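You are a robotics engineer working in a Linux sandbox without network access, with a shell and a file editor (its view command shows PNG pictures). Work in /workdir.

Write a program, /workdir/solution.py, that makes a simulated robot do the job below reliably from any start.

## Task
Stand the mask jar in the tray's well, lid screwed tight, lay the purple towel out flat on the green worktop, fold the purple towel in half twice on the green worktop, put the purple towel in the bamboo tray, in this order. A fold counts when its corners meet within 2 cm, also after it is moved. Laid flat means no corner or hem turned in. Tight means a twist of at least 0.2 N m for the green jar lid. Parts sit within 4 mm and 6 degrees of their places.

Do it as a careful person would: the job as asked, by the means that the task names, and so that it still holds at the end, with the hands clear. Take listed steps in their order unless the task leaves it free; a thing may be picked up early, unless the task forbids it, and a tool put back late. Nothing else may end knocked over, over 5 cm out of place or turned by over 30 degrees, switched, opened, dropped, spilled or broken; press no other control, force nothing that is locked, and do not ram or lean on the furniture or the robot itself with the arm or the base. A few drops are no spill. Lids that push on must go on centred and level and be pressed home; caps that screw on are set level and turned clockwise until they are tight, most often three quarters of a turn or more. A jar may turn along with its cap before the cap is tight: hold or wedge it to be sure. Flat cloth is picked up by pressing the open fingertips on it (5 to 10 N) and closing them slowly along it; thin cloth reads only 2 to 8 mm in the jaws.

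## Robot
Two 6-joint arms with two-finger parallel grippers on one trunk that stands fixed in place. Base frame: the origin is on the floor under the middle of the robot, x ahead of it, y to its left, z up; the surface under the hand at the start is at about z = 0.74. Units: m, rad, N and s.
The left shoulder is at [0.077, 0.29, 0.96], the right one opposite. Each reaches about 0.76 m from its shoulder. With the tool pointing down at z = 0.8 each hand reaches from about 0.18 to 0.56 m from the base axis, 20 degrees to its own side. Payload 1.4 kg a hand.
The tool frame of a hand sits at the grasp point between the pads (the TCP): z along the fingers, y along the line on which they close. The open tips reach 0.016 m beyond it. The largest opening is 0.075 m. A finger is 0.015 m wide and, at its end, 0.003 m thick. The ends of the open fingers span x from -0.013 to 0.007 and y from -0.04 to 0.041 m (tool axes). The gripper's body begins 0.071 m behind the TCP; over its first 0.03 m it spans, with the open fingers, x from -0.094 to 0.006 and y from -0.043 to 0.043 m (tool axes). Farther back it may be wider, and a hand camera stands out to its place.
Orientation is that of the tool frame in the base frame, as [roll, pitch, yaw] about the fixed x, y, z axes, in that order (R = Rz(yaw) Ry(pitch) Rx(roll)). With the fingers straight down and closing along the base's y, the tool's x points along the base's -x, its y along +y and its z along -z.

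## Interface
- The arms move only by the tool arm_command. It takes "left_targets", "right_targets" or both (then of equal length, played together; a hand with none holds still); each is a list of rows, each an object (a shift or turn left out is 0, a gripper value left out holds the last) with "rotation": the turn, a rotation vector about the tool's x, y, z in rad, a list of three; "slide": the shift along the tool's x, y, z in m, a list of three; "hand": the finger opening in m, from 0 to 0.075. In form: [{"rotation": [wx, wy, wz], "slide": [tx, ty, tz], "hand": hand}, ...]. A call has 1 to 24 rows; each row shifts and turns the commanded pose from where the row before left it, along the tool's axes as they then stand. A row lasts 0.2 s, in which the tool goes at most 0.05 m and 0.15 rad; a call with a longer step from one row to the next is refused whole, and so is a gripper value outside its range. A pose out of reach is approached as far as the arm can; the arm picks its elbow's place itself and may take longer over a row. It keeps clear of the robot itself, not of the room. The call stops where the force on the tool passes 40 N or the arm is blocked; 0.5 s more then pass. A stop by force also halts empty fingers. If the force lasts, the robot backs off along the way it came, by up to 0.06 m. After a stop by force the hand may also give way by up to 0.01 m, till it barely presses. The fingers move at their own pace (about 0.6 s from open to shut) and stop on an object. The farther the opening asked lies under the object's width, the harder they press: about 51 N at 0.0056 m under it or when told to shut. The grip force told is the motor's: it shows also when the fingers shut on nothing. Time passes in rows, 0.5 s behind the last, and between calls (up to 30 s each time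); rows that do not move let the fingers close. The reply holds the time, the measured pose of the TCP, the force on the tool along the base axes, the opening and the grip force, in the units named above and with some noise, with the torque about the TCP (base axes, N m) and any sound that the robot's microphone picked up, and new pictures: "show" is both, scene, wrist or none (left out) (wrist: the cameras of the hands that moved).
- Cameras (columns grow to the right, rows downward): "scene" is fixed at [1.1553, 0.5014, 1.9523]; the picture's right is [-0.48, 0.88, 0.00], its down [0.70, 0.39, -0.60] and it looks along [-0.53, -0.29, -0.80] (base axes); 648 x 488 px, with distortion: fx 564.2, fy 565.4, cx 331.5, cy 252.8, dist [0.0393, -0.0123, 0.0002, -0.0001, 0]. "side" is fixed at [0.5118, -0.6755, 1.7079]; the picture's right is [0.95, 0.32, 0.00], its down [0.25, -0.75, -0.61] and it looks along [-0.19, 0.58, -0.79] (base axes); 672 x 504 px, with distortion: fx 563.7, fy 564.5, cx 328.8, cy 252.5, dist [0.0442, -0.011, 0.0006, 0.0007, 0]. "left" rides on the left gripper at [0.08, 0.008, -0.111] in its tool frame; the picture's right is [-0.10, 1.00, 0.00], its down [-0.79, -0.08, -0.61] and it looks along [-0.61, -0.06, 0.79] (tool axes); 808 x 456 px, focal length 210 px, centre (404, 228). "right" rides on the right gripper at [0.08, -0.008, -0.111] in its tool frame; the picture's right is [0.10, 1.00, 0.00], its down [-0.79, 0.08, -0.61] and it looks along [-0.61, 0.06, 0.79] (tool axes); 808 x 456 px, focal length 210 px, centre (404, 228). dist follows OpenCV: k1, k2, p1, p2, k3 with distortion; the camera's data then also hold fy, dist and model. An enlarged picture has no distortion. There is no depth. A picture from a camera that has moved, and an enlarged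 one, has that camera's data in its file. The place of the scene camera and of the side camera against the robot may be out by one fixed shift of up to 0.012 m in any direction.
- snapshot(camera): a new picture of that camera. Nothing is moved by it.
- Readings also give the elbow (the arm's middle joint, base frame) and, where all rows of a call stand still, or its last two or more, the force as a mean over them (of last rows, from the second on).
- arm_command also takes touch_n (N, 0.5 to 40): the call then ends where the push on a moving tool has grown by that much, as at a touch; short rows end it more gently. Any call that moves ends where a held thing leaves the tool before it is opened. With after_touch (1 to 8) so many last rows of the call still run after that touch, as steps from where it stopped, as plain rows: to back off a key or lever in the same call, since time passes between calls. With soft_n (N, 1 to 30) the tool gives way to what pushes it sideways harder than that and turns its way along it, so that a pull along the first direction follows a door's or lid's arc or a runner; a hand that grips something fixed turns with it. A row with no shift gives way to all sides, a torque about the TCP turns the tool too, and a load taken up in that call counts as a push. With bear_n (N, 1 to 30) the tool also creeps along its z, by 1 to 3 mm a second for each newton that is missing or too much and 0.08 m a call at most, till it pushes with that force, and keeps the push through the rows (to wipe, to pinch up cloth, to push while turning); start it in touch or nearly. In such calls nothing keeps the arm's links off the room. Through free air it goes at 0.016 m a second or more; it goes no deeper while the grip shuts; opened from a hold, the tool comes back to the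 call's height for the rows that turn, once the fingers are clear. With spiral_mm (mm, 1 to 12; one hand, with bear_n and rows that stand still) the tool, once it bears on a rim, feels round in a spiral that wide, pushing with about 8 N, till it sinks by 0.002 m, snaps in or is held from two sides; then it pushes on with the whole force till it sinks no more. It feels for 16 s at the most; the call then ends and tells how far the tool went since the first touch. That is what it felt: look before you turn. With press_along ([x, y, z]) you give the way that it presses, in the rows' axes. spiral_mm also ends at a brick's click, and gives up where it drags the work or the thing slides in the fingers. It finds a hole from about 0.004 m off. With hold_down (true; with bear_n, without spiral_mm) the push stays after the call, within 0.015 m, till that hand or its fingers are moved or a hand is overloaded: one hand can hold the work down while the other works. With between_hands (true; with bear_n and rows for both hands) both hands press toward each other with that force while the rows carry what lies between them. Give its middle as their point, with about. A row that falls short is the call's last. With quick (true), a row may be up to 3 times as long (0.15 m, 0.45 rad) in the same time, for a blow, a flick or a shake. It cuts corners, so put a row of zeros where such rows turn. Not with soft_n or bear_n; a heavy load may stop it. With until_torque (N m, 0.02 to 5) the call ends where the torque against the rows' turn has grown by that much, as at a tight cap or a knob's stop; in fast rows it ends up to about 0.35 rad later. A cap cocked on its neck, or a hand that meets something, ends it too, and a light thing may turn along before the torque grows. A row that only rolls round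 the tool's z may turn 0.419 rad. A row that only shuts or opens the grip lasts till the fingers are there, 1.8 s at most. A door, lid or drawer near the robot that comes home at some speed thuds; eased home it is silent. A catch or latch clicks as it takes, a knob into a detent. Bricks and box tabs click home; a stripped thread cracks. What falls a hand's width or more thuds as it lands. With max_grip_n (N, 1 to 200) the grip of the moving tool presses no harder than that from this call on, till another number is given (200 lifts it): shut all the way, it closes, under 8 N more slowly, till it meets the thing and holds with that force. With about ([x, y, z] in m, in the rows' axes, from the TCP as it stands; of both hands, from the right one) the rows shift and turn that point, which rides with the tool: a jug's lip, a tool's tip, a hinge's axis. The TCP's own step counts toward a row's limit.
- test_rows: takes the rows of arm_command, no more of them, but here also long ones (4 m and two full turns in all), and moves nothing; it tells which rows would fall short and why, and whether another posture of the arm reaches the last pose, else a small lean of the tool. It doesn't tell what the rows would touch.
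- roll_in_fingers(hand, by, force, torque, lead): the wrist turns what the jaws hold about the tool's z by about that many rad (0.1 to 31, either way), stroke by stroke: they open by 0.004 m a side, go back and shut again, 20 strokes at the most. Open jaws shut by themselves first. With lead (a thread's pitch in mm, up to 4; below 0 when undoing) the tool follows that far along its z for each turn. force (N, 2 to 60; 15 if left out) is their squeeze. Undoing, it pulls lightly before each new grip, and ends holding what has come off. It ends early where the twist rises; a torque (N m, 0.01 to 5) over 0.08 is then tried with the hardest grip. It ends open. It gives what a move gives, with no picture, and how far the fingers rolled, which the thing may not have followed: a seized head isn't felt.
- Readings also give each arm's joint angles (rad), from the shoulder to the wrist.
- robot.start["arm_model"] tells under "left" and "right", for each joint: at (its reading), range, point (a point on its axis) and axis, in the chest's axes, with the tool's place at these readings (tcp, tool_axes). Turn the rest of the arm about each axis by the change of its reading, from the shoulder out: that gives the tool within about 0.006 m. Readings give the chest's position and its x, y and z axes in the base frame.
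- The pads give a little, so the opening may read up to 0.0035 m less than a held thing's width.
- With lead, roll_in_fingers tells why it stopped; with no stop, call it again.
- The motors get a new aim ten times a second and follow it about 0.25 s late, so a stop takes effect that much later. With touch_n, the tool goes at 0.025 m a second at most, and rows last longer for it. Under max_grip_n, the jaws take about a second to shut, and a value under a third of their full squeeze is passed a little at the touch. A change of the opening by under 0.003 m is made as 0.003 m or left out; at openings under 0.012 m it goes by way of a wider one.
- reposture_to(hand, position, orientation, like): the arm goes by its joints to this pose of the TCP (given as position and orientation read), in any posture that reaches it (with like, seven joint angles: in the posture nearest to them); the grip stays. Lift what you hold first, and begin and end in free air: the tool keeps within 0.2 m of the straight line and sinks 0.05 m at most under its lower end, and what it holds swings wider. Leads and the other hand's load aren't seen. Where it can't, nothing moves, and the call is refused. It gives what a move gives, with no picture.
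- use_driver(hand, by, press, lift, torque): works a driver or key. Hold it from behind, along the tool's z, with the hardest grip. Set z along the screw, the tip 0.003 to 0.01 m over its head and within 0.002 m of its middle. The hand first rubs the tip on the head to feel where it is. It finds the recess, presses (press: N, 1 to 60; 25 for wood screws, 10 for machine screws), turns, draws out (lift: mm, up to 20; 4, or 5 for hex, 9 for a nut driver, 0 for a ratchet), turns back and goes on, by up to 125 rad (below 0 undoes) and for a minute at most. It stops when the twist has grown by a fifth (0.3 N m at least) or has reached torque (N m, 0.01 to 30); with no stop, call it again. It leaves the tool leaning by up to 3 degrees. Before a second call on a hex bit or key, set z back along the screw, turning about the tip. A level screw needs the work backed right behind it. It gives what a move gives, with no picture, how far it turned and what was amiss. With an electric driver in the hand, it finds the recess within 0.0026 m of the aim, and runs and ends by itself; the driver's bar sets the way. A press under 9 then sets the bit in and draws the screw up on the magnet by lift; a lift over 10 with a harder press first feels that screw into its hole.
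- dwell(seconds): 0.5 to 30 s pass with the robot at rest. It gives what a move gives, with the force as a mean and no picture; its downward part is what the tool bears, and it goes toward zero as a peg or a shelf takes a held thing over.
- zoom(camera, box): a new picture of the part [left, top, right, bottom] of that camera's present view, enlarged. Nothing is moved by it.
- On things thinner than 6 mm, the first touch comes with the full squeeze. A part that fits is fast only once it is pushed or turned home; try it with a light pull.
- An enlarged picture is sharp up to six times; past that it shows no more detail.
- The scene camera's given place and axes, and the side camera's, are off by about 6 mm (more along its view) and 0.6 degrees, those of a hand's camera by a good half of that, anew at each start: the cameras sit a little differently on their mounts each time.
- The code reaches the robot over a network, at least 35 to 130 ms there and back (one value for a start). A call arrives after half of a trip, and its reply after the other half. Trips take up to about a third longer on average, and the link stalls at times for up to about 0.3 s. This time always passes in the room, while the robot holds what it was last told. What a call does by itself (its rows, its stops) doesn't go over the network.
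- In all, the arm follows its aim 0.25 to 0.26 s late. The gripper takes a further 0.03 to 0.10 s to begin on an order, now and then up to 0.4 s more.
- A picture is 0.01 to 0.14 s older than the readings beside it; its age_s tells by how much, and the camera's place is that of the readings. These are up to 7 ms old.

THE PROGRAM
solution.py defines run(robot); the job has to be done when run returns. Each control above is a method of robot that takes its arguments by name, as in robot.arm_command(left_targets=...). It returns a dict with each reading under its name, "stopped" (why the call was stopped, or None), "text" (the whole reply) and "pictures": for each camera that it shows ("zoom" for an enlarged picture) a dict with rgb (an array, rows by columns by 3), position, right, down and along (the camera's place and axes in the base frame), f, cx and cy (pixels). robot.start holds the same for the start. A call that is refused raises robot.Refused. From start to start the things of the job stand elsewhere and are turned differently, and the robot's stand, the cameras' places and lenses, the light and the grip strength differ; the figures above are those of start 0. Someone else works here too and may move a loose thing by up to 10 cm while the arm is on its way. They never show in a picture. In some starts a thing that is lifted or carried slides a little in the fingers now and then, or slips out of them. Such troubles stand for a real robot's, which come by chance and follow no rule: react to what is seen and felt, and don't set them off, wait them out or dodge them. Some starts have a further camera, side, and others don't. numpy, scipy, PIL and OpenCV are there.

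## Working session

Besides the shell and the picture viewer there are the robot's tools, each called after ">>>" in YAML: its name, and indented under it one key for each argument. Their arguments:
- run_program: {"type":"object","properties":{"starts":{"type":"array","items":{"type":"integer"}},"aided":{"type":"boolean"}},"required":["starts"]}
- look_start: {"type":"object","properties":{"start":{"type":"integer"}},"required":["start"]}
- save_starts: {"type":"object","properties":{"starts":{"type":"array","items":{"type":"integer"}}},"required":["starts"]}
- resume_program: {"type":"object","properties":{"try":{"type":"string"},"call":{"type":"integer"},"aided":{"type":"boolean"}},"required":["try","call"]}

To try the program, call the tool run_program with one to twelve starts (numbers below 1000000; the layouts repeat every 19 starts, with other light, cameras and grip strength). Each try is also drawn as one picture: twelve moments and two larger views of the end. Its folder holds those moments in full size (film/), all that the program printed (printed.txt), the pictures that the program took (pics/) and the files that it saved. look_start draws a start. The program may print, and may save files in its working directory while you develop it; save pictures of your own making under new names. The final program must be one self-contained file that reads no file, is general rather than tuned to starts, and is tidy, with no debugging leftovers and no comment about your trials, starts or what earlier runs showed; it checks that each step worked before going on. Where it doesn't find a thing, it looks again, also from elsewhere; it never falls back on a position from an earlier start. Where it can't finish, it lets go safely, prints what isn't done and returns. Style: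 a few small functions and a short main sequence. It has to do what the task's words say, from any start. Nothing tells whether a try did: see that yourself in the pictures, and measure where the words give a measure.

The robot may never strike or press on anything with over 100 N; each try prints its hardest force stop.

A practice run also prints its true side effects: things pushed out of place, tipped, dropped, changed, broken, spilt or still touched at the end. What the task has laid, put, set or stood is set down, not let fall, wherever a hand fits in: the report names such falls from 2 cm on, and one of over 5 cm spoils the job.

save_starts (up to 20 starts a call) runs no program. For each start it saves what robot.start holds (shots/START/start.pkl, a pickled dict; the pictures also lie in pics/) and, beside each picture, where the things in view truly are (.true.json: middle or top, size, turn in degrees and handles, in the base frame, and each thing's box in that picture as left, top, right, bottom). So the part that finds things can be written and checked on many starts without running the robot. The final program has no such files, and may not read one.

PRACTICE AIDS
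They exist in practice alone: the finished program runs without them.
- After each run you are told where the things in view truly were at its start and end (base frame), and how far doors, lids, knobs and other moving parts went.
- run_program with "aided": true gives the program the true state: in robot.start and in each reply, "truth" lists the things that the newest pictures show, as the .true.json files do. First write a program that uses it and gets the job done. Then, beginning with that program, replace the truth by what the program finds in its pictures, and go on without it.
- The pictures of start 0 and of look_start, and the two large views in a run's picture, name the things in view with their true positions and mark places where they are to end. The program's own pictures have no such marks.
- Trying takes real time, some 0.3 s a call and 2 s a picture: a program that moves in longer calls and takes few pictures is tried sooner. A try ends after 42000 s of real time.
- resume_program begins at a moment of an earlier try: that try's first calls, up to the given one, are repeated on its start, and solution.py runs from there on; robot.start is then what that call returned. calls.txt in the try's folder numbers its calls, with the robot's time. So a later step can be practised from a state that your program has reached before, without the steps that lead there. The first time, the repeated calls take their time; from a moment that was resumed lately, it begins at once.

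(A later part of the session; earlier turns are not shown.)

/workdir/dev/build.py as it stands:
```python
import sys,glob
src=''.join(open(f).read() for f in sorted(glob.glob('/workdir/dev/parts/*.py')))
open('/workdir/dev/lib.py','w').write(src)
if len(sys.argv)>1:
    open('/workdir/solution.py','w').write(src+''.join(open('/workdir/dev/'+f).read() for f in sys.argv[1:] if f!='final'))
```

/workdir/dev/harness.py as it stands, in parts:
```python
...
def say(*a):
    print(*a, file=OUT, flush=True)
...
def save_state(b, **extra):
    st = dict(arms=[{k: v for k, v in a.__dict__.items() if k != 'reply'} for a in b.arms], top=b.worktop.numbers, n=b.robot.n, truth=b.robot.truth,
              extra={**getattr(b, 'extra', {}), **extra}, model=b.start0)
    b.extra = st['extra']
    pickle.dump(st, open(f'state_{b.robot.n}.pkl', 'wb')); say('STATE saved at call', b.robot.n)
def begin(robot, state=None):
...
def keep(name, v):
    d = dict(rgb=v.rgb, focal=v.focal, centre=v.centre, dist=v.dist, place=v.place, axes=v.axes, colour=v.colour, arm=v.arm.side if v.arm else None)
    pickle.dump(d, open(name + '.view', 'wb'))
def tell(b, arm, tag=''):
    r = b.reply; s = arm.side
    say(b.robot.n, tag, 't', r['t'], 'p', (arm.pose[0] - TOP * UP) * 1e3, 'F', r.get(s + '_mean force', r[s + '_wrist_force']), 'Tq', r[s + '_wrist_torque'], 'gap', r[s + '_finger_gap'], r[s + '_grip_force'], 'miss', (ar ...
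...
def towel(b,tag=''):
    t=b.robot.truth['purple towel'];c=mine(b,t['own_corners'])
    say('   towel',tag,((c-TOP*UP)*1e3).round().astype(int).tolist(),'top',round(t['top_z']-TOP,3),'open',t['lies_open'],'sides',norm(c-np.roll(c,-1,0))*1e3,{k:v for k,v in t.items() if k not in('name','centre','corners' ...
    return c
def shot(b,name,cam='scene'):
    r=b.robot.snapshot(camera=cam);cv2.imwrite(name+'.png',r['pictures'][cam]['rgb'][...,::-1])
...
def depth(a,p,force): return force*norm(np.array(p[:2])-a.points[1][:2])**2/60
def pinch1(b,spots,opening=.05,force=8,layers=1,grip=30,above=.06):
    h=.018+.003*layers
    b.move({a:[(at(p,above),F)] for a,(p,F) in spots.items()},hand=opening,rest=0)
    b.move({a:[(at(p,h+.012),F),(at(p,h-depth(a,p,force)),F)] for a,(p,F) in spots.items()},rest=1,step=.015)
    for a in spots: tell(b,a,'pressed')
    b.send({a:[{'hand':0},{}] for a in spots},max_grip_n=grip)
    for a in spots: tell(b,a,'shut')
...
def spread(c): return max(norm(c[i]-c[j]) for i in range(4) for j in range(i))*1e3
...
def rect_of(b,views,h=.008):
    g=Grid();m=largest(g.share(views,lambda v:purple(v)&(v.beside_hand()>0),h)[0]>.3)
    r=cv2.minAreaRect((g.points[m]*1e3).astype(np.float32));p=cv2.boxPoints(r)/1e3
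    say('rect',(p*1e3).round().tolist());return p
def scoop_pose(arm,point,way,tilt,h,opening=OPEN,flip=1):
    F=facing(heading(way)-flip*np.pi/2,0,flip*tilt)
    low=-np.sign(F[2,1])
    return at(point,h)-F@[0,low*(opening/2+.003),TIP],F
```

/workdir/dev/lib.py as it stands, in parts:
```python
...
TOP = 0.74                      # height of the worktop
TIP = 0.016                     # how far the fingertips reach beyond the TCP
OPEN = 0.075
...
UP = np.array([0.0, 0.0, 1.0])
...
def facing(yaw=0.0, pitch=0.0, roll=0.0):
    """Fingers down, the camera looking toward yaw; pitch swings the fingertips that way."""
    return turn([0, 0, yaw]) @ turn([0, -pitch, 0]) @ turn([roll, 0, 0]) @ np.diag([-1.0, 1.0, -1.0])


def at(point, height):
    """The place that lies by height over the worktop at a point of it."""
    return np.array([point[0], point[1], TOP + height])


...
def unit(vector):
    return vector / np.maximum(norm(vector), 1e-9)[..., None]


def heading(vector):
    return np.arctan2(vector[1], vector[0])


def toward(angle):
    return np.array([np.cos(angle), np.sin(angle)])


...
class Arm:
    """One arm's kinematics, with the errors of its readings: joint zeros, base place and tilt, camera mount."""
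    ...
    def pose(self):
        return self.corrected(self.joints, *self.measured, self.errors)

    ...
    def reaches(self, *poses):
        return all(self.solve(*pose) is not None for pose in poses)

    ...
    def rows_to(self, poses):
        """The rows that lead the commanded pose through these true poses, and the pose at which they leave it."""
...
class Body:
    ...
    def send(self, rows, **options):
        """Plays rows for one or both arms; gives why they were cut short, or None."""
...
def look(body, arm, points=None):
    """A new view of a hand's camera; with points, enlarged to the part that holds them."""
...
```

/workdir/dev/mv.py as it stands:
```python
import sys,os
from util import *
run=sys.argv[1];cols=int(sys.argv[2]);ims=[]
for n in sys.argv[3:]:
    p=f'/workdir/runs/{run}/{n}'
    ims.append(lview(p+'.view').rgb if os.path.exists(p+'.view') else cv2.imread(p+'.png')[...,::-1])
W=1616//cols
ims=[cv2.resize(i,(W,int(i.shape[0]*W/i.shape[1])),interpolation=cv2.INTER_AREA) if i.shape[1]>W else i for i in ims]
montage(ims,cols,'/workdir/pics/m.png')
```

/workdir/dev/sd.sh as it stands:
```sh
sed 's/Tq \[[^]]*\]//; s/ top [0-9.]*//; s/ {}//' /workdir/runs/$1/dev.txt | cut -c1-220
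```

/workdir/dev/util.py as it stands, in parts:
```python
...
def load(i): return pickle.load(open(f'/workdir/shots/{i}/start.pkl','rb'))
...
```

View /workdir/pics/m.png

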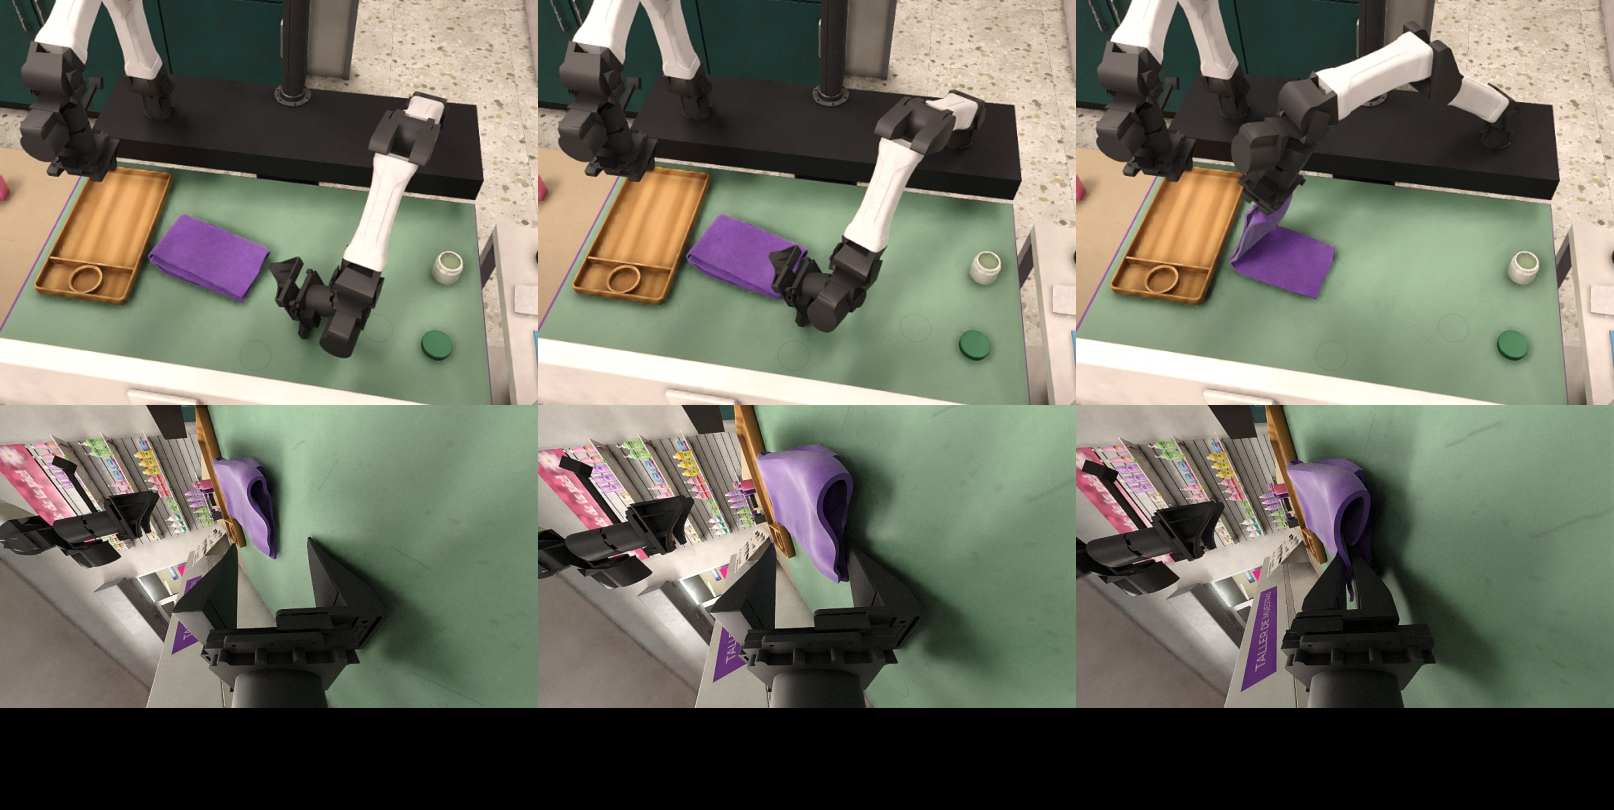

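```bash
cd /workdir/dev; cat > r2.py <<'E'
from lib import *
from util import *
s=load(13);R=Arm('right',s);L=Arm('left',s)
np.set_printoptions(precision=2,suppress=True)
print(R.limits.T)
def table(name,F,h,xs,ys,arm=R):
    print(name,'h',h)
    for x in xs: print(' %.2f '%x+''.join('#' if arm.reaches((at([x,y],h),F)) else '.' for y in ys))
ys=np.arange(-.5,.21,.05);print(ys)
xs=np.arange(.25,.61,.05)
table('scoop cam near',facing(0,0,-1.05),.04,xs,ys)
table('scoop cam near',facing(0,0,-1.05),.16,xs,ys)
table('scoop cam far',facing(np.pi,0,1.05),.04,xs,ys)
table('Y lay',facing(-np.pi/2,0,1.2),.04,xs,ys)
table('Y lay',facing(-np.pi/2,0,1.2),.23,xs,ys)
E
python3 r2.py
```

```text
[[-2.58 -1.54  0.03 -1.54  0.03 -2.06]
 [ 3.02  2.06  3.05  1.54  3.11  2.06]]
[-0.5  -0.45 -0.4  -0.35 -0.3  -0.25 -0.2  -0.15 -0.1  -0.05 -0.    0.05
  0.1   0.15  0.2 ]
scoop cam near h 0.04
 0.25 #######........
 0.30 #######........
 0.35 ######.........
 0.40 ######.........
 0.45 #####..........
 0.50 ####...........
 0.55 #..............
 0.60 ...............
scoop cam near h 0.16
 0.25 #####..........
 0.30 #####..........
 0.35 #####..........
 0.40 ####...........
 0.45 ####...........
 0.50 ###............
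 0.55 ...............
 0.60 ...............
scoop cam far h 0.04
 0.25 .....###.......
 0.30 ......##.......
 0.35 ...............
 0.40 ...............
 0.45 ...............
 0.50 ...............
 0.55 ...............
 0.60 ...............
Y lay h 0.04
 0.25 ###............
 0.30 ##.............
 0.35 ##.............
 0.40 ##.......#.....
 0.45 ###.....####...
 0.50 #####.#######..
 0.55 ##############.
 0.60 ##############.
Y lay h 0.23
 0.25 #####..........
 0.30 ########.......
 0.35 #########......
 0.40 ##########.....
 0.45 ############...
 0.50 #############..
 0.55 ##############.
 0.60 ##############.
```

```bash
cd /workdir/dev; cat > exp22.py <<'E'
def run(robot):
    b=begin(robot,'/workdir/runs/018_start13/state_71.pkl');L,R=b.arms
    shot(b,'s0');c=towel(b)
    b.go(R,(at([.3,-.33],.2),facing(0)))
    P=c[:,:2].mean(0)+[-.06,0];F=facing()
    pinch1(b,{L:(P,F)},opening=.075,layers=2,force=10);towel(b)
    def go(*path,**k): return b.go(L,*[(at([x,y],h),facing(0,0,-r)) for x,y,h,r in path],**k)
    go((*P,.05,0),(*P,.22,0),(.47,-.05,.23,1.2),step=.025,rest=3);shot(b,'s1');towel(b);tell(b,L)
    go((.47,-.05,.19,1.2),(.47,.0,.14,1.2),step=.02);shot(b,'s2');towel(b)
    go((.47,.08,.07,1.2),(.47,.125,.04,1.1),step=.02);shot(b,'s3');towel(b);tell(b,L)
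    go((.47,.13,.045,1.1),step=.005,hand=(.012,.04))
    go((.47,.19,.06,1.1),(.40,.2,.2,0));shot(b,'s4');say(spread(towel(b,'FOLD2')))
    b.go(L,(at([.42,.05],.2),facing()),hand=OPEN,rest=2);v=look(b,L);keep('v',v);p=rect_of(b,[v])
    b.go(L,(at([.33,.33],.2),facing()))
    save_state(b,rect=p)
    e=p[np.argsort(p[:,0])[:2]].mean(0);way=unit(p.mean(0)-e);say(e*1e3,heading(way))
    S=lambda d,h,t=1.0:scoop_pose(R,e+d*way,way,t,h,flip=-1)
    b.go(R,S(-.03,.1,.8),S(-.025,.02),hand=OPEN,rest=2);tell(b,R)
    b.go(R,S(-.02,-.012),step=.01,rest=2);tell(b,R);keep('p1',look(b,R))
    b.go(R,S(.045,-.012),step=.008,rest=2);tell(b,R);shot(b,'s5');towel(b);keep('p2',look(b,R))
    b.send({R:[{'hand':0},{}]},max_grip_n=30);tell(b,R);towel(b);keep('p3',look(b,R))
    b.go(R,S(.08,.1),S(.1,.17),step=.02,rest=3);tell(b,R);shot(b,'s6');towel(b);save_state(b)
E
python3 build.py harness.py exp22.py
```

```text
(no output)
```

>>> resume_program:
  try: "018_start13"
  call: 71
  aided: true

```text
start 13: the program ran to its end; ended at 166 s after 28 calls; force stops 0; side effects: fa towel is still touched; picture: runs/023_start13/film.png
truly, at the start (base frame, m): mask jar middle [0.328, 0.376, 0.764], turned -78.0 degrees; green jar lid middle [0.495, 0.354, 0.747], turned 57.0 degrees; purple towel middle [0.368, 0.01, 0.766], its own corners [[0.296, -0.061, 0.743], [0.461, -0.083, 0.743], [0.45, 0.109, 0.743], [0.284, -0.035, 0.769]], 26% lying open; green worktop top [0.435, -0.012, 0.74], turned -90.0 degrees; tray top [0.301, -0.348, 0.745], turned -90.0 degrees; compact lid middle [0.305, 0.57, 0.814], turned to -0.0 degrees (shut 0.0, open 115.0); blush compact middle [0.305, 0.57, 0.805], turned -90.0 degrees; tester wipe middle [0.404, 0.517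, 0.804], its own corners [[0.373, 0.55, 0.803], [0.375, 0.49, 0.803], [0.435, 0.484, 0.803], [0.433, 0.544, 0.803]], 100% lying open; stray mascara middle [0.395, 0.63, 0.86], turned 0.0 degrees; tester brush middle [0.338, 0.687, 0.808], turned 86.0 degrees; bamboo tray middle [0.337, -0.348, 0.753], turned -90.0 degrees; tester brush middle [0.338, 0.727, 0.808], turned 86.0 degrees; glass cloth middle [0.538, 0.588, 0.803], its own corners [[0.459, 0.66, 0.804], [0.467, 0.512, 0.803], [0.614, 0.517, 0.803], [0.606, 0.665, 0.803]], 100% lying open
truly, at the end (base frame, m): mask jar middle [0.328, 0.376, 0.764], turned -78.0 degrees; green jar lid middle [0.495, 0.354, 0.747], turned 57.0 degrees; purple towel middle [0.523, 0.024, 0.884], its own corners [[0.509, -0.029, 0.795], [0.557, -0.041, 0.825], [0.552, -0.008, 0.803], [0.546, -0.018, 0.804]], 15% lying open; green worktop top [0.435, -0.012, 0.74], turned -90.0 degrees; tray top [0.301, -0.348, 0.745], turned -90.0 degrees; tester wipe middle [0.404, 0.517, 0.804], its own corners [[0.373, 0.55, 0.803], [0.375, 0.49, 0.803], [0.435, 0.484, 0.803], [0.433, 0.544, 0.803]], 100% lying open; compact lid middle [0.305, 0.57, 0.814], turned to -0.0 degrees (shut 0.0, open 115.0); blush compact middle [0.305, 0.57, 0.805], turned -90.0 degrees; polish shaker plug middle [0.792, -0.04, 1.04], turned 90.0 degrees; stray mascara middle [0.395, 0.63, 0.86], turned 0.0 degrees; polish shaker cord middle [0.834, -0.032, 0.952]; glass cloth middle [0.538, 0.588, 0.803], its own corners [[0.459, 0.66, 0.804], [0.467, 0.512, 0.803], [0.614, 0.517, 0.803], [0.606, 0.665, 0.803]], 100% lying open; tester brush middle [0.338, 0.687, 0.808], turned 86.0 degrees; gel brush middle [0.854, -0.2, 1.001], turned -64.0 degrees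; tester brush middle [0.338, 0.727, 0.808], turned 86.0 degrees; brush pot middle [0.87, -0.2, 0.965], turned 0.0 degrees
truly, parts that move: compact lid turns from 0 (shut) to 115 (open) degrees: -0 at the start, -0 to -0 on the way, -0 at the end
```

```bash
cd /workdir; sh dev/sd.sh 023_start13; cd dev; python3 mv.py 023_start13 3 s1 s2 s3 s4 s5 s6 p1 p2 p3
```

```text
   towel  [[454, -188, 3], [445, -187, 10], [424, 242, 9], [439, 239, 9]] open 0.52 sides [ 11.4 429.6  15.3 427.3]
75 pressed t 125.8 p [383.8  25.3  24.2] F [-2.6, 4.0, 10.3]  gap 0.0747 0.1 miss [ 3.4 -1.1 29.2]
76 shut t 129.5 p [385.6  22.6  24.1] F [-0.88, 1.62, 10.56]  gap 0.0084 32.1 miss [ 5.2 -3.8 29.1]
   towel  [[457, -160, 3], [449, -157, 9], [434, 201, 11], [445, 206, 9]] open 0.45 sides [ 10.4 358.4  12.2 366.3]
   towel  [[527, -99, 3], [530, -92, 56], [521, -49, 37], [529, -62, 32]] open 0.11 sides [53.5 47.9 16.1 47.1]
79  t 136.0 p [471.5 -50.2 228.5] F [0.45, -0.07, 0.13]  gap 0.0077 28.8 miss [ 1.6 -0.1 -1.4]
   towel  [[536, -103, 3], [535, -108, 8], [525, -48, 5], [529, -59, 4]] open 0.18 sides [ 7.1 60.9 11.7 44.6]
   towel  [[520, -110, 3], [539, -62, 19], [532, -18, 3], [533, -66, 3]] open 0.27 sides [54.  47.5 48.  45.9]
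83  t 141.0 p [470.6 122.7  41.7] F [-1.6, -1.3, 0.4]  gap 0.0077 29.8 miss [ 0.6 -2.3  1.7]
   towel FOLD2 [[520, -110, 3], [539, -62, 19], [532, -18, 3], [533, -66, 3]] open 0.28 sides [54.  47.5 48.  45.9]
92.655275079188
rect [[393.0, 140.0], [397.0, -112.0], [506.0, -110.0], [502.0, 142.0]]
STATE saved at call 89
[395.5  14.4] 0.015871743
90  t 154.6 p [380.6  14.   65.8] F [0.44, -0.37, 1.22]  gap 0.0744 0.1 miss [ 1.8 -0.2  3.1]
91  t 156.4 p [384.4  14.8  44.7] F [-5.21, -3.4, 7.8]  gap 0.0744 0.1 miss [ 0.6  0.4 14. ]
93  t 159.3 p [442.7  28.9  44.7] F [-8.3, -1.54, 6.65]  gap 0.0744 0.0 miss [-6.3 13.7 14.3]
   towel  [[527, -112, 3], [549, -66, 18], [544, -22, 3], [543, -70, 3]] open 0.28 sides [53.2 46.8 48.  44.9]
96  t 163.0 p [449.5  16.   32. ] F [-0.84, -0.42, 1.49]  gap 0.0109 28.2 miss [0.6 0.8 1.3]
   towel  [[547, -115, 3], [567, -67, 18], [560, -23, 3], [561, -71, 3]] open 0.27 sides [54.1 47.  48.  46.2]
98  t 166.3 p [503.4  15.8 202.9] F [-1.3, -1.1, -1.69]  gap 0.0109 28.4 miss [ -0.4  -0.2 -10. ]
   towel  [[503, -29, 55], [552, -41, 85], [548, -8, 63], [542, -18, 63]] open 0.15 sides [58.7 40.  11.7 40.4]
STATE saved at call 99
```

View /workdir/pics/m.png

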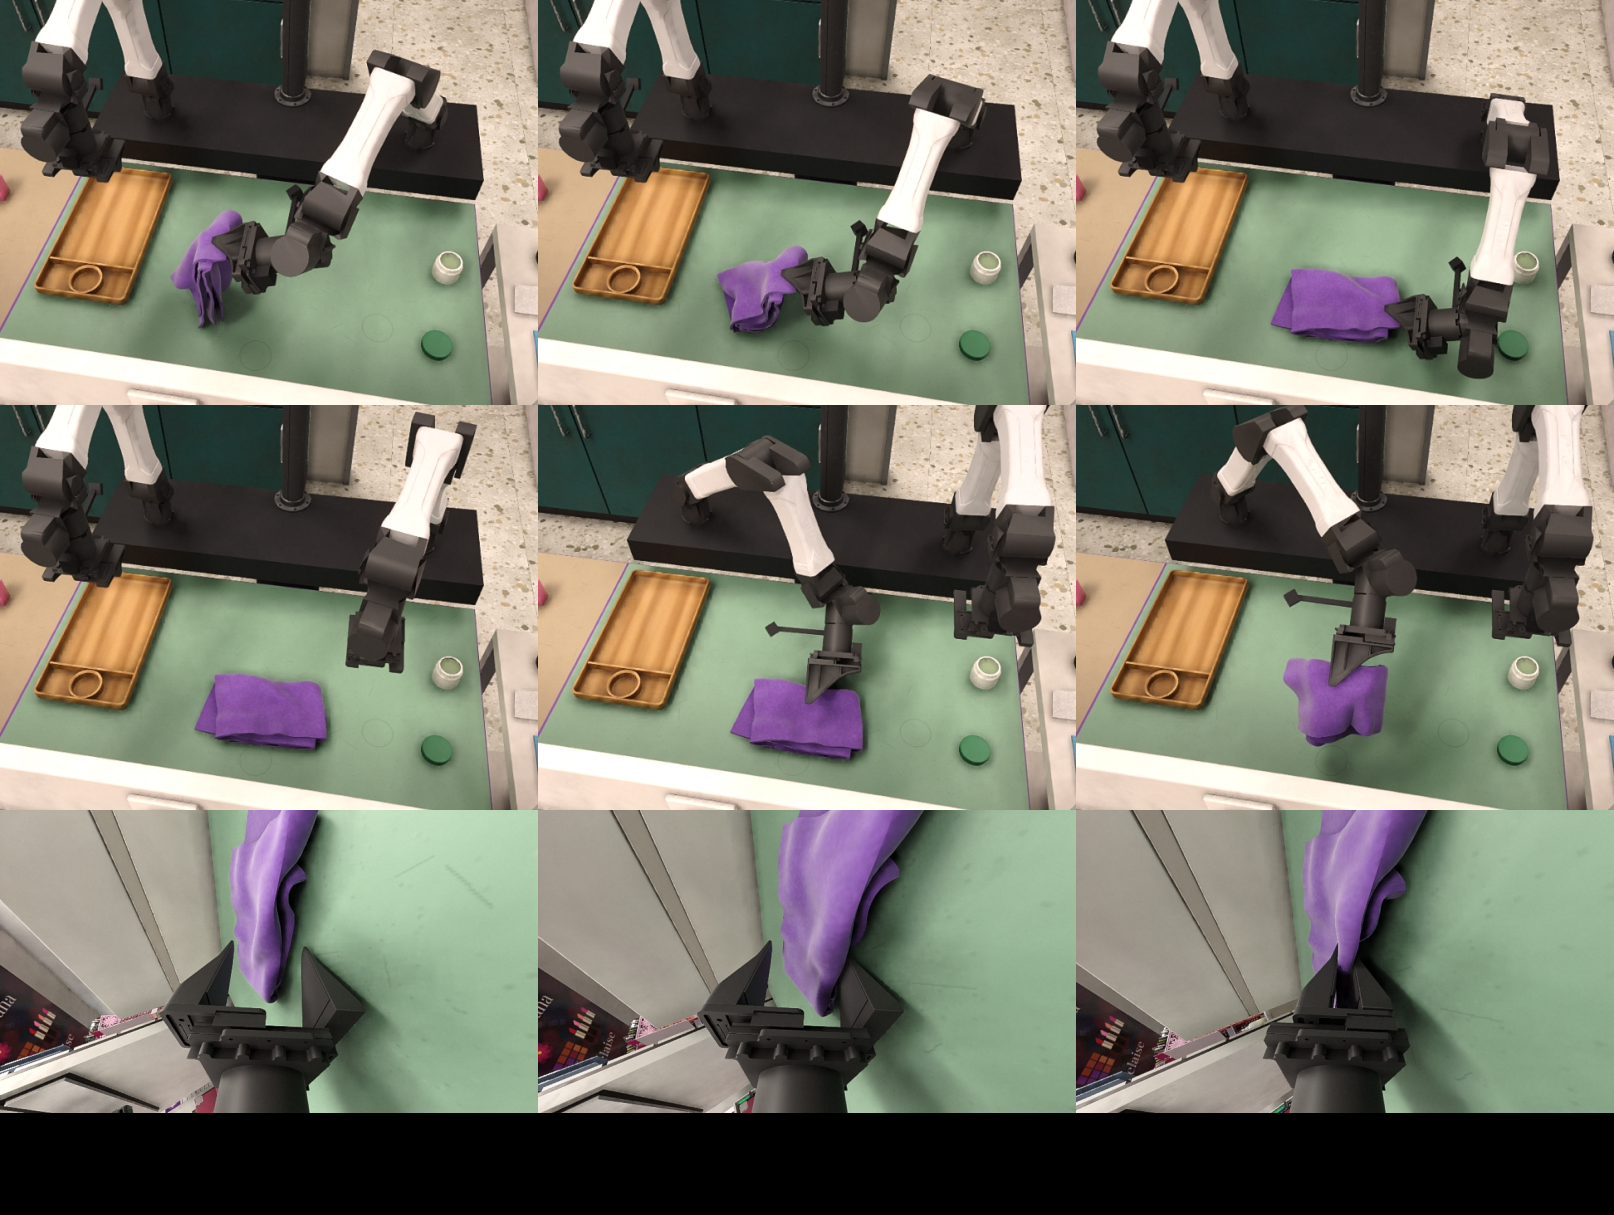

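```bash
cd /workdir/dev; sed -i 's/^def spread(c).*/def spread(c): return "spread %.0f"%(max(norm(c[i,:2]-c[j,:2]) for i in range(4) for j in range(i))*1e3)/' harness.py; cat > exp23.py <<'E'
def run(robot):
    b=begin(robot,'/workdir/runs/020_start13/state_87.pkl');L,R=b.arms
    shot(b,'s0');c=towel(b);A=np.pi/2-.26;u=toward(A);w=toward(A+np.pi/2)
    P=c[1,:2]-.012*u+.046*w;F=facing(A)
    pinch1(b,{R:(P,F)},opening=.075,layers=4,force=12);shot(b,'s1');towel(b);keep('p',look(b,R))
    def go(*path,**k): return b.go(R,*[(at([x,y],h),facing(yaw,r)) for x,y,h,yaw,r in path],**k)
    go((*P,.06,A,0),(.38,-.1,.14,A,0),step=.02);shot(b,'s2');towel(b)
    go((.36,-.16,.25,A,0),step=.02,rest=3);shot(b,'s3');towel(b);tell(b,R)
    y=-.365
    go((.23,y,.25,0,0),step=.025,rest=3);shot(b,'s4');towel(b)
    go((.24,y,.2,0,0),(.31,y,.13,0,0),(.38,y,.06,0,0),(.39,y,.04,0,0),step=.02);shot(b,'s5');towel(b)
    go((.39,y,.022,0,0),step=.005);tell(b,R)
    go((.39,y,.022,0,0),step=.005,hand=.075,rest=4);tell(b,R)
    go((.39,y,.1,0,0),(.36,-.2,.2,0,0));shot(b,'s6');say(spread(towel(b,'TRAY')))
E
python3 build.py harness.py exp23.py
```

```text
(no output)
```

>>> resume_program:
  try: "020_start13"
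  call: 87
  aided: true

```text
start 13: the program ran to its end; ended at 169 s after 18 calls; force stops 0; side effects: none; picture: runs/024_start13/film.png
truly, at the start (base frame, m): mask jar middle [0.328, 0.376, 0.764], turned -78.0 degrees; green jar lid middle [0.495, 0.354, 0.747], turned 57.0 degrees; purple towel middle [0.368, 0.01, 0.766], its own corners [[0.296, -0.061, 0.743], [0.461, -0.083, 0.743], [0.45, 0.109, 0.743], [0.284, -0.035, 0.769]], 26% lying open; green worktop top [0.435, -0.012, 0.74], turned -90.0 degrees; tray top [0.301, -0.348, 0.745], turned -90.0 degrees; compact lid middle [0.305, 0.57, 0.814], turned to -0.0 degrees (shut 0.0, open 115.0); blush compact middle [0.305, 0.57, 0.805], turned -90.0 degrees; tester wipe middle [0.404, 0.517, 0.804], its own corners [[0.373, 0.55, 0.803], [0.375, 0.49, 0.803], [0.435, 0.484, 0.803], [0.433, 0.544, 0.803]], 100% lying open; stray mascara middle [0.395, 0.63, 0.86], turned 0.0 degrees; tester brush middle [0.338, 0.687, 0.808], turned 86.0 degrees; bamboo tray middle [0.337, -0.348, 0.753], turned -90.0 degrees; tester brush middle [0.338, 0.727, 0.808], turned 86.0 degrees; glass cloth middle [0.538, 0.588, 0.803], its own corners [[0.459, 0.66, 0.804], [0.467, 0.512, 0.803], [0.614, 0.517, 0.803], [0.606, 0.665, 0.803]], 100% lying open
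truly, at the end (base frame, m): mask jar middle [0.328, 0.376, 0.764], turned -78.0 degrees; green jar lid middle [0.495, 0.354, 0.747], turned 57.0 degrees; purple towel middle [0.314, -0.355, 0.763], its own corners [[0.425, -0.363, 0.749], [0.333, -0.423, 0.754], [0.435, -0.387, 0.774], [0.428, -0.393, 0.762]], 26% lying open; green worktop top [0.435, -0.012, 0.74], turned -90.0 degrees; tray top [0.301, -0.347, 0.745], turned -90.0 degrees; tester wipe middle [0.404, 0.517, 0.804], its own corners [[0.373, 0.55, 0.803], [0.375, 0.49, 0.803], [0.435, 0.484, 0.803], [0.433, 0.544, 0.803]], 100% lying open; bamboo tray middle [0.337, -0.347, 0.753], turned -90.0 degrees; compact lid middle [0.305, 0.57, 0.814], turned to -0.0 degrees (shut 0.0, open 115.0); blush compact middle [0.305, 0.57, 0.805], turned -90.0 degrees; stray mascara middle [0.395, 0.63, 0.86], turned 0.0 degrees; glass cloth middle [0.538, 0.588, 0.803], its own corners [[0.459, 0.66, 0.804], [0.467, 0.512, 0.803], [0.614, 0.517, 0.803], [0.606, 0.665, 0.803]], 100% lying open; tester brush middle [0.338, 0.687, 0.808], turned 86.0 degrees; tester brush middle [0.338, 0.727, 0.808], turned 86.0 degrees
truly, parts that move: compact lid turns from 0 (shut) to 115 (open) degrees: -0 at the start, -0 to -0 on the way, -0 at the end
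```

```bash
cd /workdir; sh dev/sd.sh 024_start13; cd dev; python3 mv.py 024_start13 3 s1 s2 s3 s4 s5 s6
```

```text
   towel  [[456, -35, 3], [446, -54, 3], [456, -30, 16], [462, -25, 10]] open 0.27 sides [21.5 29.1  9.8 13.6]
90 pressed t 145.7 p [402.1 -54.9  27.6] F [-2.3, -1.3, 11.1]  gap 0.075 0.0 miss [ 3.4 -1.3 29.4]
91 shut t 149.3 p [406.2 -56.2  27.9] F [-1.33, -0.54, 11.28]  gap 0.0152 26.1 miss [ 7.5 -2.6 29.8]
   towel  [[419, -22, 2], [419, -44, 1], [427, -20, 14], [425, -13, 5]] open 0.21 sides [22.  28.4 11.8 10.7]
   towel  [[393, -63, 110], [461, -60, 3], [403, -62, 122], [402, -55, 112]] open 0.19 sides [126.8 132.4  12.2  12.2]
   towel  [[373, -124, 218], [369, -110, 15], [383, -122, 230], [382, -115, 220]] open 0.11 sides [203.5 215.8  12.2  12.9]
97  t 154.7 p [ 361.8 -159.7  245.5] F [0.57, 1.07, -1.24]  gap 0.0139 25.2 miss [ 1.7  0.3 -4.6]
   towel  [[274, -363, 226], [316, -336, 27], [276, -371, 237], [283, -369, 226]] open 0.11 sides [205.2 216.6  13.2  10.8]
   towel  [[424, -365, 17], [328, -425, 13], [424, -373, 30], [426, -379, 26]] open 0.23 sides [113.3 110.5   7.5  16.8]
102  t 164.6 p [ 385.9 -365.3   36.7] F [-2.3, 0.1, 8.1]  gap 0.013 28.2 miss [-4.  -0.3 14.5]
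103  t 166.6 p [ 389.7 -365.6   28.6] F [-0.87, -0.42, 3.83]  gap 0.0747 0.0 miss [-0.2 -0.6  6.6]
   towel TRAY [[420, -364, 9], [328, -424, 14], [430, -388, 34], [423, -394, 22]] open 0.26 sides [109.9 110.   15.1  32.8]
spread 110
```

View /workdir/pics/m.png

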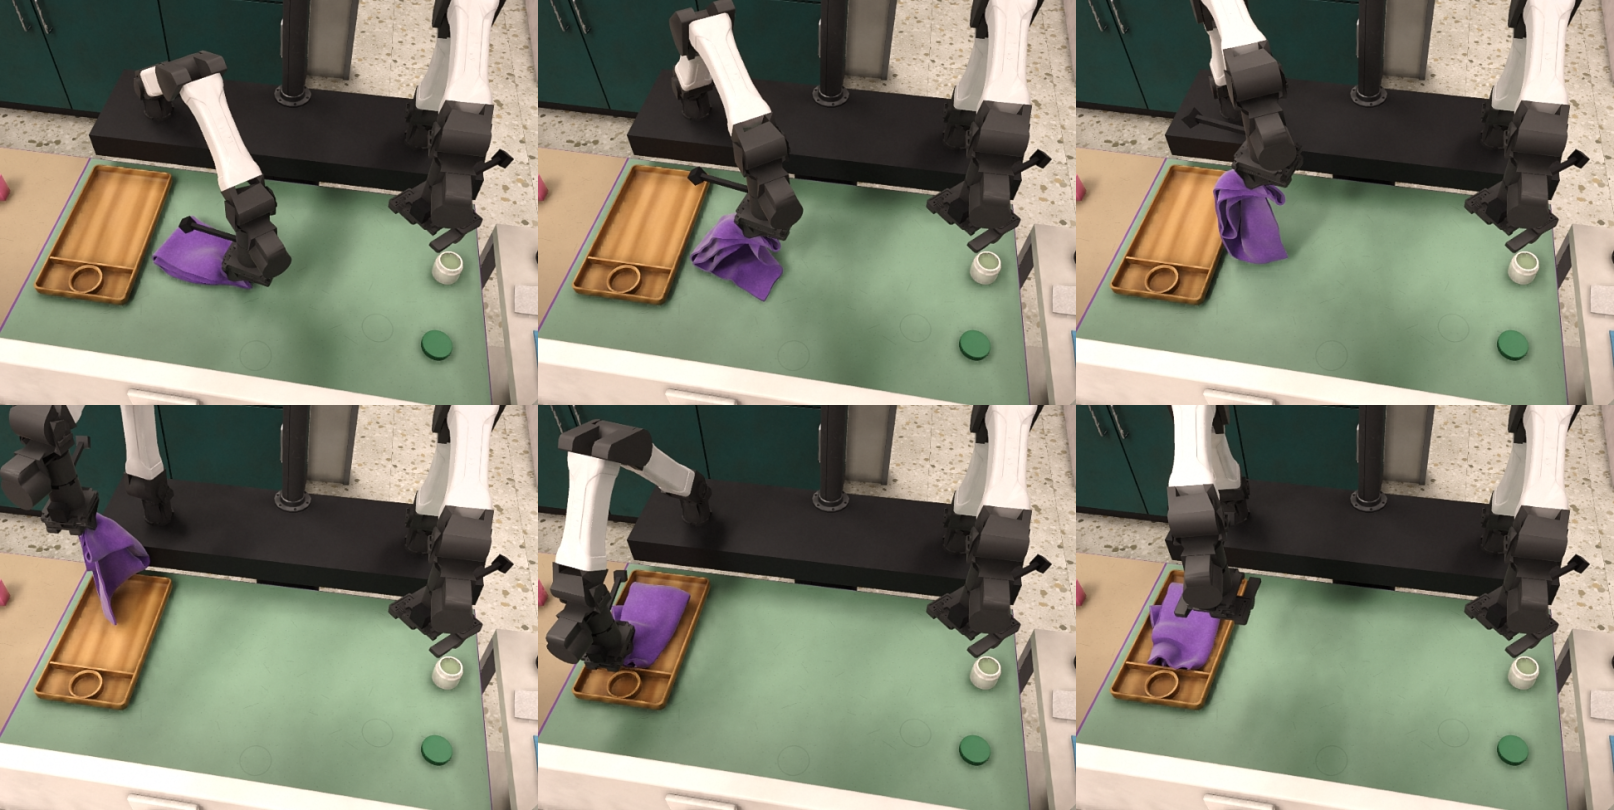

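```bash
cd /workdir/dev; cat > exp24.py <<'E'
def tipzoom(b,arm,name):
    p,F=arm.pose;low=-np.sign(F[2,1]);t=p+F@[0,low*.03,TIP]
    keep(name,look(b,arm,t+.035*np.array([[i,j,k] for i in(-1,1) for j in(-1,1) for k in(-.3,.6)])))
def run(robot):
    b=begin(robot,'/workdir/runs/020_start13/state_87.pkl');L,R=b.arms
    b.go(R,(at([.3,-.33],.2),facing(0)))
    way=toward(-1.835);e=np.array([.415,-.015])
    for k,T in enumerate((.9,.65)):
        S=lambda d,h,t=T:scoop_pose(L,e+d*way,way,t,h,flip=-1)
        b.go(L,S(-.04,.08),S(-.035,.02),hand=OPEN,rest=2)
        b.go(L,S(-.03,-.018),step=.01,rest=2);tell(b,L);p,F=L.pose;say('tip',(p+F@[0,.0405,TIP]-TOP*UP)*1e3)
        for j,d in enumerate((.015,.035,.06)):
            b.go(L,S(d,-.018),step=.008,rest=2);tipzoom(b,L,f'p{k}{j}');p,F=L.pose;say('tip',(p+F@[0,.0405,TIP]-TOP*UP)*1e3)
        shot(b,f's{k}');c=towel(b)
        b.go(L,S(-.03,-.005),S(-.04,.05),step=.012);shot(b,'x');c=towel(b);e=c[3,:2]+[-.047,.01]
E
python3 build.py harness.py exp24.py
```

```text
(no output)
```

>>> resume_program:
  try: "020_start13"
  call: 87
  aided: true

```text
start 13: the program ran to its end; ended at 171 s after 29 calls; force stops 1, the hardest at 40 N; side effects: none; picture: runs/025_start13/film.png
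truly, at the start (base frame, m): mask jar middle [0.328, 0.376, 0.764], turned -78.0 degrees; green jar lid middle [0.495, 0.354, 0.747], turned 57.0 degrees; purple towel middle [0.368, 0.01, 0.766], its own corners [[0.296, -0.061, 0.743], [0.461, -0.083, 0.743], [0.45, 0.109, 0.743], [0.284, -0.035, 0.769]], 26% lying open; green worktop top [0.435, -0.012, 0.74], turned -90.0 degrees; tray top [0.301, -0.348, 0.745], turned -90.0 degrees; compact lid middle [0.305, 0.57, 0.814], turned to -0.0 degrees (shut 0.0, open 115.0); blush compact middle [0.305, 0.57, 0.805], turned -90.0 degrees; tester wipe middle [0.404, 0.517, 0.804], its own corners [[0.373, 0.55, 0.803], [0.375, 0.49, 0.803], [0.435, 0.484, 0.803], [0.433, 0.544, 0.803]], 100% lying open; stray mascara middle [0.395, 0.63, 0.86], turned 0.0 degrees; tester brush middle [0.338, 0.687, 0.808], turned 86.0 degrees; bamboo tray middle [0.337, -0.348, 0.753], turned -90.0 degrees; tester brush middle [0.338, 0.727, 0.808], turned 86.0 degrees; glass cloth middle [0.538, 0.588, 0.803], its own corners [[0.459, 0.66, 0.804], [0.467, 0.512, 0.803], [0.614, 0.517, 0.803], [0.606, 0.665, 0.803]], 100% lying open
truly, at the end (base frame, m): mask jar middle [0.328, 0.376, 0.764], turned -78.0 degrees; green jar lid middle [0.495, 0.354, 0.747], turned 57.0 degrees; purple towel middle [0.372, -0.123, 0.753], its own corners [[0.455, -0.064, 0.743], [0.45, -0.069, 0.744], [0.462, -0.04, 0.762], [0.469, -0.041, 0.751]], 26% lying open; green worktop top [0.435, -0.012, 0.74], turned -90.0 degrees; tray top [0.301, -0.348, 0.745], turned -90.0 degrees; bamboo tray middle [0.337, -0.348, 0.753], turned -90.0 degrees; pink scent flask middle [0.275, -0.633, 0.774], turned -85.0 degrees; atomiser pump middle [0.425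, -0.653, 0.782], turned -90.0 degrees; purple scent flask middle [0.291, -0.703, 0.774], turned -87.0 degrees; atomiser pump middle [0.425, -0.703, 0.782], turned -90.0 degrees; pump holder middle [0.425, -0.703, 0.769], turned -90.0 degrees; polish shaker cord middle [0.834, -0.032, 0.952]; polish shaker plug middle [0.792, -0.04, 1.04], turned 90.0 degrees
truly, parts that move: compact lid turns from 0 (shut) to 115 (open) degrees: -0 at the start, -0 to -0 on the way, -0 at the end
```

```bash
cd /workdir; sh dev/sd.sh 025_start13; cd dev; python3 mv.py 025_start13 3 p00 p01 p02 p10 p11 p12
```

```text
90  t 147.8 p [425.8   3.4  44.7] F [-2.57, 3.5, 6.89]  gap 0.0747 0.2 miss [ 6.3  1.7 21. ]
tip [428.7  15.4   2.9]
  ! 91 arm_command ['stopped in row 8 (left hand): the force on the tool passed its limit at 40 N (the readings are from after the stop); the commanded pose is now the measured one']
tip [433.8  -7.    4.5]
tip [430.  -34.5   4. ]
tip [424.6 -62.2   4.1]
   towel  [[450, -66, 6], [444, -71, 6], [455, -48, 26], [457, -59, 7]] open 0.25 sides [ 7.8 32.4 22.   9.9]
   towel  [[453, -38, 3], [445, -63, 3], [457, -32, 15], [463, -30, 8]] open 0.27 sides [26.2 35.3  9.4 13.7]
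104  t 161.7 p [419.6 -11.5  40.3] F [-2.34, 3.5, 7.58]  gap 0.0747 0.0 miss [ 1.3  1.4 21. ]
tip [425.1  10.2   2.9]
tip [427.7 -16.3   3.3]
tip [428.3 -36.1   4.3]
tip [423.8 -65.6   4.4]
   towel  [[449, -72, 7], [444, -77, 6], [454, -54, 29], [459, -62, 7]] open 0.25 sides [ 7.1 34.  23.9 14.1]
   towel  [[450, -65, 3], [445, -70, 4], [457, -41, 22], [464, -42, 11]] open 0.26 sides [ 7.1 36.2 13.1 28.1]
```

View /workdir/pics/m.png

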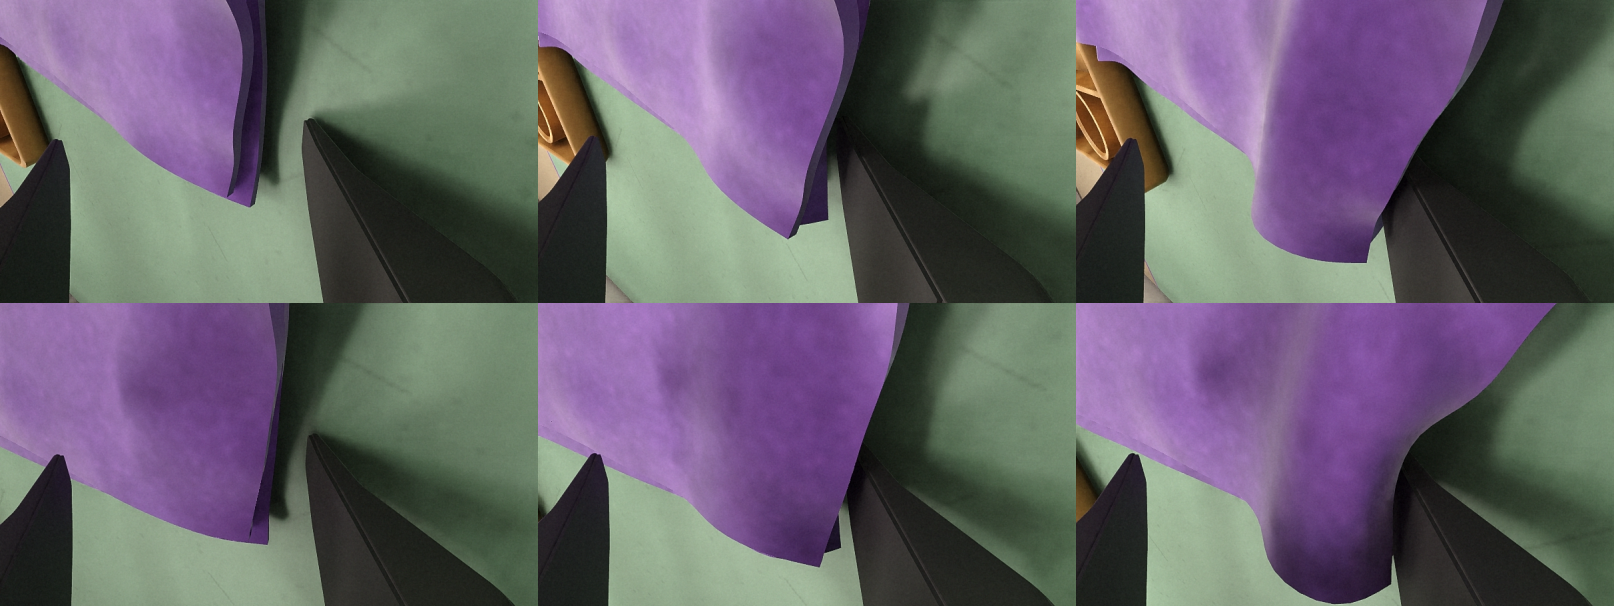

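```bash
cd /workdir/dev; cat >> harness.py <<'E'
def crease_pose(pin,way,gap,tilt,h,flip=1):
    F=facing(heading(way)-flip*np.pi/2,0,flip*tilt)
    return at(pin,h)-F@[0,flip*(gap/2+.0015),TIP],F
def crease_grip(b,arm,e,way,D=.05,t0=.15,t1=.15,force=7,flip=1,n=14):
    pin=e+D*way;h=.012-depth(arm,pin,force)
    b.go(arm,crease_pose(pin,way,OPEN,t0,.07,flip),hand=OPEN,rest=0)
    b.go(arm,crease_pose(pin,way,OPEN,t0,.035,flip),crease_pose(pin,way,OPEN,t0,h,flip),step=.012);tell(b,arm,'pressed')
    gaps=np.linspace(OPEN,.018,n+1)[1:]
    rows,arm.aim=arm.rows_to([crease_pose(pin,way,g,t,h,flip) for g,t in zip(gaps,np.linspace(t0,t1,n+1)[1:])])
    for r,g in zip(rows,gaps): r['hand']=float(g)
    b.send({arm:rows});tell(b,arm,'narrow')
    b.send({arm:[{'hand':0},{}]},max_grip_n=30);tell(b,arm,'shut')
E
cat > exp25.py <<'E'
def run(robot):
    b=begin(robot,'/workdir/runs/020_start13/state_87.pkl');L,R=b.arms
    shot(b,'s0');c=towel(b);A=np.pi/2-.26;u=toward(A);e=np.array([.342,-.221])
    crease_grip(b,R,e,u,D=.055);shot(b,'s1');towel(b);keep('p',look(b,R))
    P=R.pose[0][:2]
    def go(*path,**k): return b.go(R,*[(at([x,y],h),facing(yaw,0,r)) for x,y,h,yaw,r in path],**k)
    go((*P,.06,-.26,.15),(.35,-.15,.14,-.26,.15),step=.02);shot(b,'s2');towel(b)
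    go((.34,-.16,.26,-.26,.15),step=.02,rest=3);shot(b,'s3');towel(b);tell(b,R)
    y=-.347;Y=np.pi/2
    go((.28,-.28,.26,Y/2,.15),(.225,y,.245,Y,.15),step=.025,rest=3);shot(b,'s4');towel(b)
    go((.27,y,.19,Y,.15),(.33,y,.12,Y,.15),(.385,y,.06,Y,.15),(.395,y,.045,Y,.2),step=.02);shot(b,'s5');towel(b)
    go((.40,y,.06,Y,.3),step=.005,hand=(.015,.05),rest=2);tell(b,R)
    go((.41,y,.12,Y,.2),(.36,-.2,.2,0,0));shot(b,'s6');say(spread(towel(b,'TRAY')))
E
python3 build.py harness.py exp25.py; python3 - <<'E'
from lib import *
from util import *
s=load(13);R=Arm('right',s)
for r in(-.6,0,.15,.3,.6):
  for h in (.24,.05): print(r,h,''.join('#' if R.reaches((at([x,-.347],h),facing(np.pi/2,0,r))) else '.' for x in np.arange(.16,.62,.02)))
E
```

```text
-0.6 0.24 .######################
-0.6 0.05 ........###############
0 0.24 ..##############.......
0 0.05 ######################.
0.15 0.24 ....#######............
0.15 0.05 ####################...
0.3 0.24 .......................
0.3 0.05 ##################.....
0.6 0.24 .......................
0.6 0.05 #############..........
```

>>> resume_program:
  try: "020_start13"
  call: 87
  aided: true

```text
start 13: the program ran to its end; ended at 170 s after 18 calls; force stops 0; side effects: none; picture: runs/026_start13/film.png
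truly, at the start (base frame, m): mask jar middle [0.328, 0.376, 0.764], turned -78.0 degrees; green jar lid middle [0.495, 0.354, 0.747], turned 57.0 degrees; purple towel middle [0.368, 0.01, 0.766], its own corners [[0.296, -0.061, 0.743], [0.461, -0.083, 0.743], [0.45, 0.109, 0.743], [0.284, -0.035, 0.769]], 26% lying open; green worktop top [0.435, -0.012, 0.74], turned -90.0 degrees; tray top [0.301, -0.348, 0.745], turned -90.0 degrees; compact lid middle [0.305, 0.57, 0.814], turned to -0.0 degrees (shut 0.0, open 115.0); blush compact middle [0.305, 0.57, 0.805], turned -90.0 degrees; tester wipe middle [0.404, 0.517, 0.804], its own corners [[0.373, 0.55, 0.803], [0.375, 0.49, 0.803], [0.435, 0.484, 0.803], [0.433, 0.544, 0.803]], 100% lying open; stray mascara middle [0.395, 0.63, 0.86], turned 0.0 degrees; tester brush middle [0.338, 0.687, 0.808], turned 86.0 degrees; bamboo tray middle [0.337, -0.348, 0.753], turned -90.0 degrees; tester brush middle [0.338, 0.727, 0.808], turned 86.0 degrees; glass cloth middle [0.538, 0.588, 0.803], its own corners [[0.459, 0.66, 0.804], [0.467, 0.512, 0.803], [0.614, 0.517, 0.803], [0.606, 0.665, 0.803]], 100% lying open
truly, at the end (base frame, m): mask jar middle [0.328, 0.376, 0.764], turned -78.0 degrees; green jar lid middle [0.495, 0.354, 0.747], turned 57.0 degrees; purple towel middle [0.356, -0.342, 0.764], its own corners [[0.288, -0.26, 0.755], [0.28, -0.28, 0.748], [0.252, -0.267, 0.752], [0.268, -0.26, 0.757]], 25% lying open; green worktop top [0.435, -0.012, 0.74], turned -90.0 degrees; tray top [0.301, -0.348, 0.745], turned -90.0 degrees; tester wipe middle [0.404, 0.517, 0.804], its own corners [[0.373, 0.55, 0.803], [0.375, 0.49, 0.803], [0.435, 0.484, 0.803], [0.433, 0.544, 0.803]], 100% lying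 open; bamboo tray middle [0.337, -0.348, 0.753], turned -90.0 degrees; compact lid middle [0.305, 0.57, 0.814], turned to -0.0 degrees (shut 0.0, open 115.0); blush compact middle [0.305, 0.57, 0.805], turned -90.0 degrees; stray mascara middle [0.395, 0.63, 0.86], turned 0.0 degrees; glass cloth middle [0.538, 0.588, 0.803], its own corners [[0.459, 0.66, 0.804], [0.467, 0.512, 0.803], [0.614, 0.517, 0.803], [0.606, 0.665, 0.803]], 100% lying open; tester brush middle [0.338, 0.687, 0.808], turned 86.0 degrees; tester brush middle [0.338, 0.727, 0.808], turned 86.0 degrees
truly, parts that move: compact lid turns from 0 (shut) to 115 (open) degrees: -0 at the start, -0 to -0 on the way, -0 at the end
```

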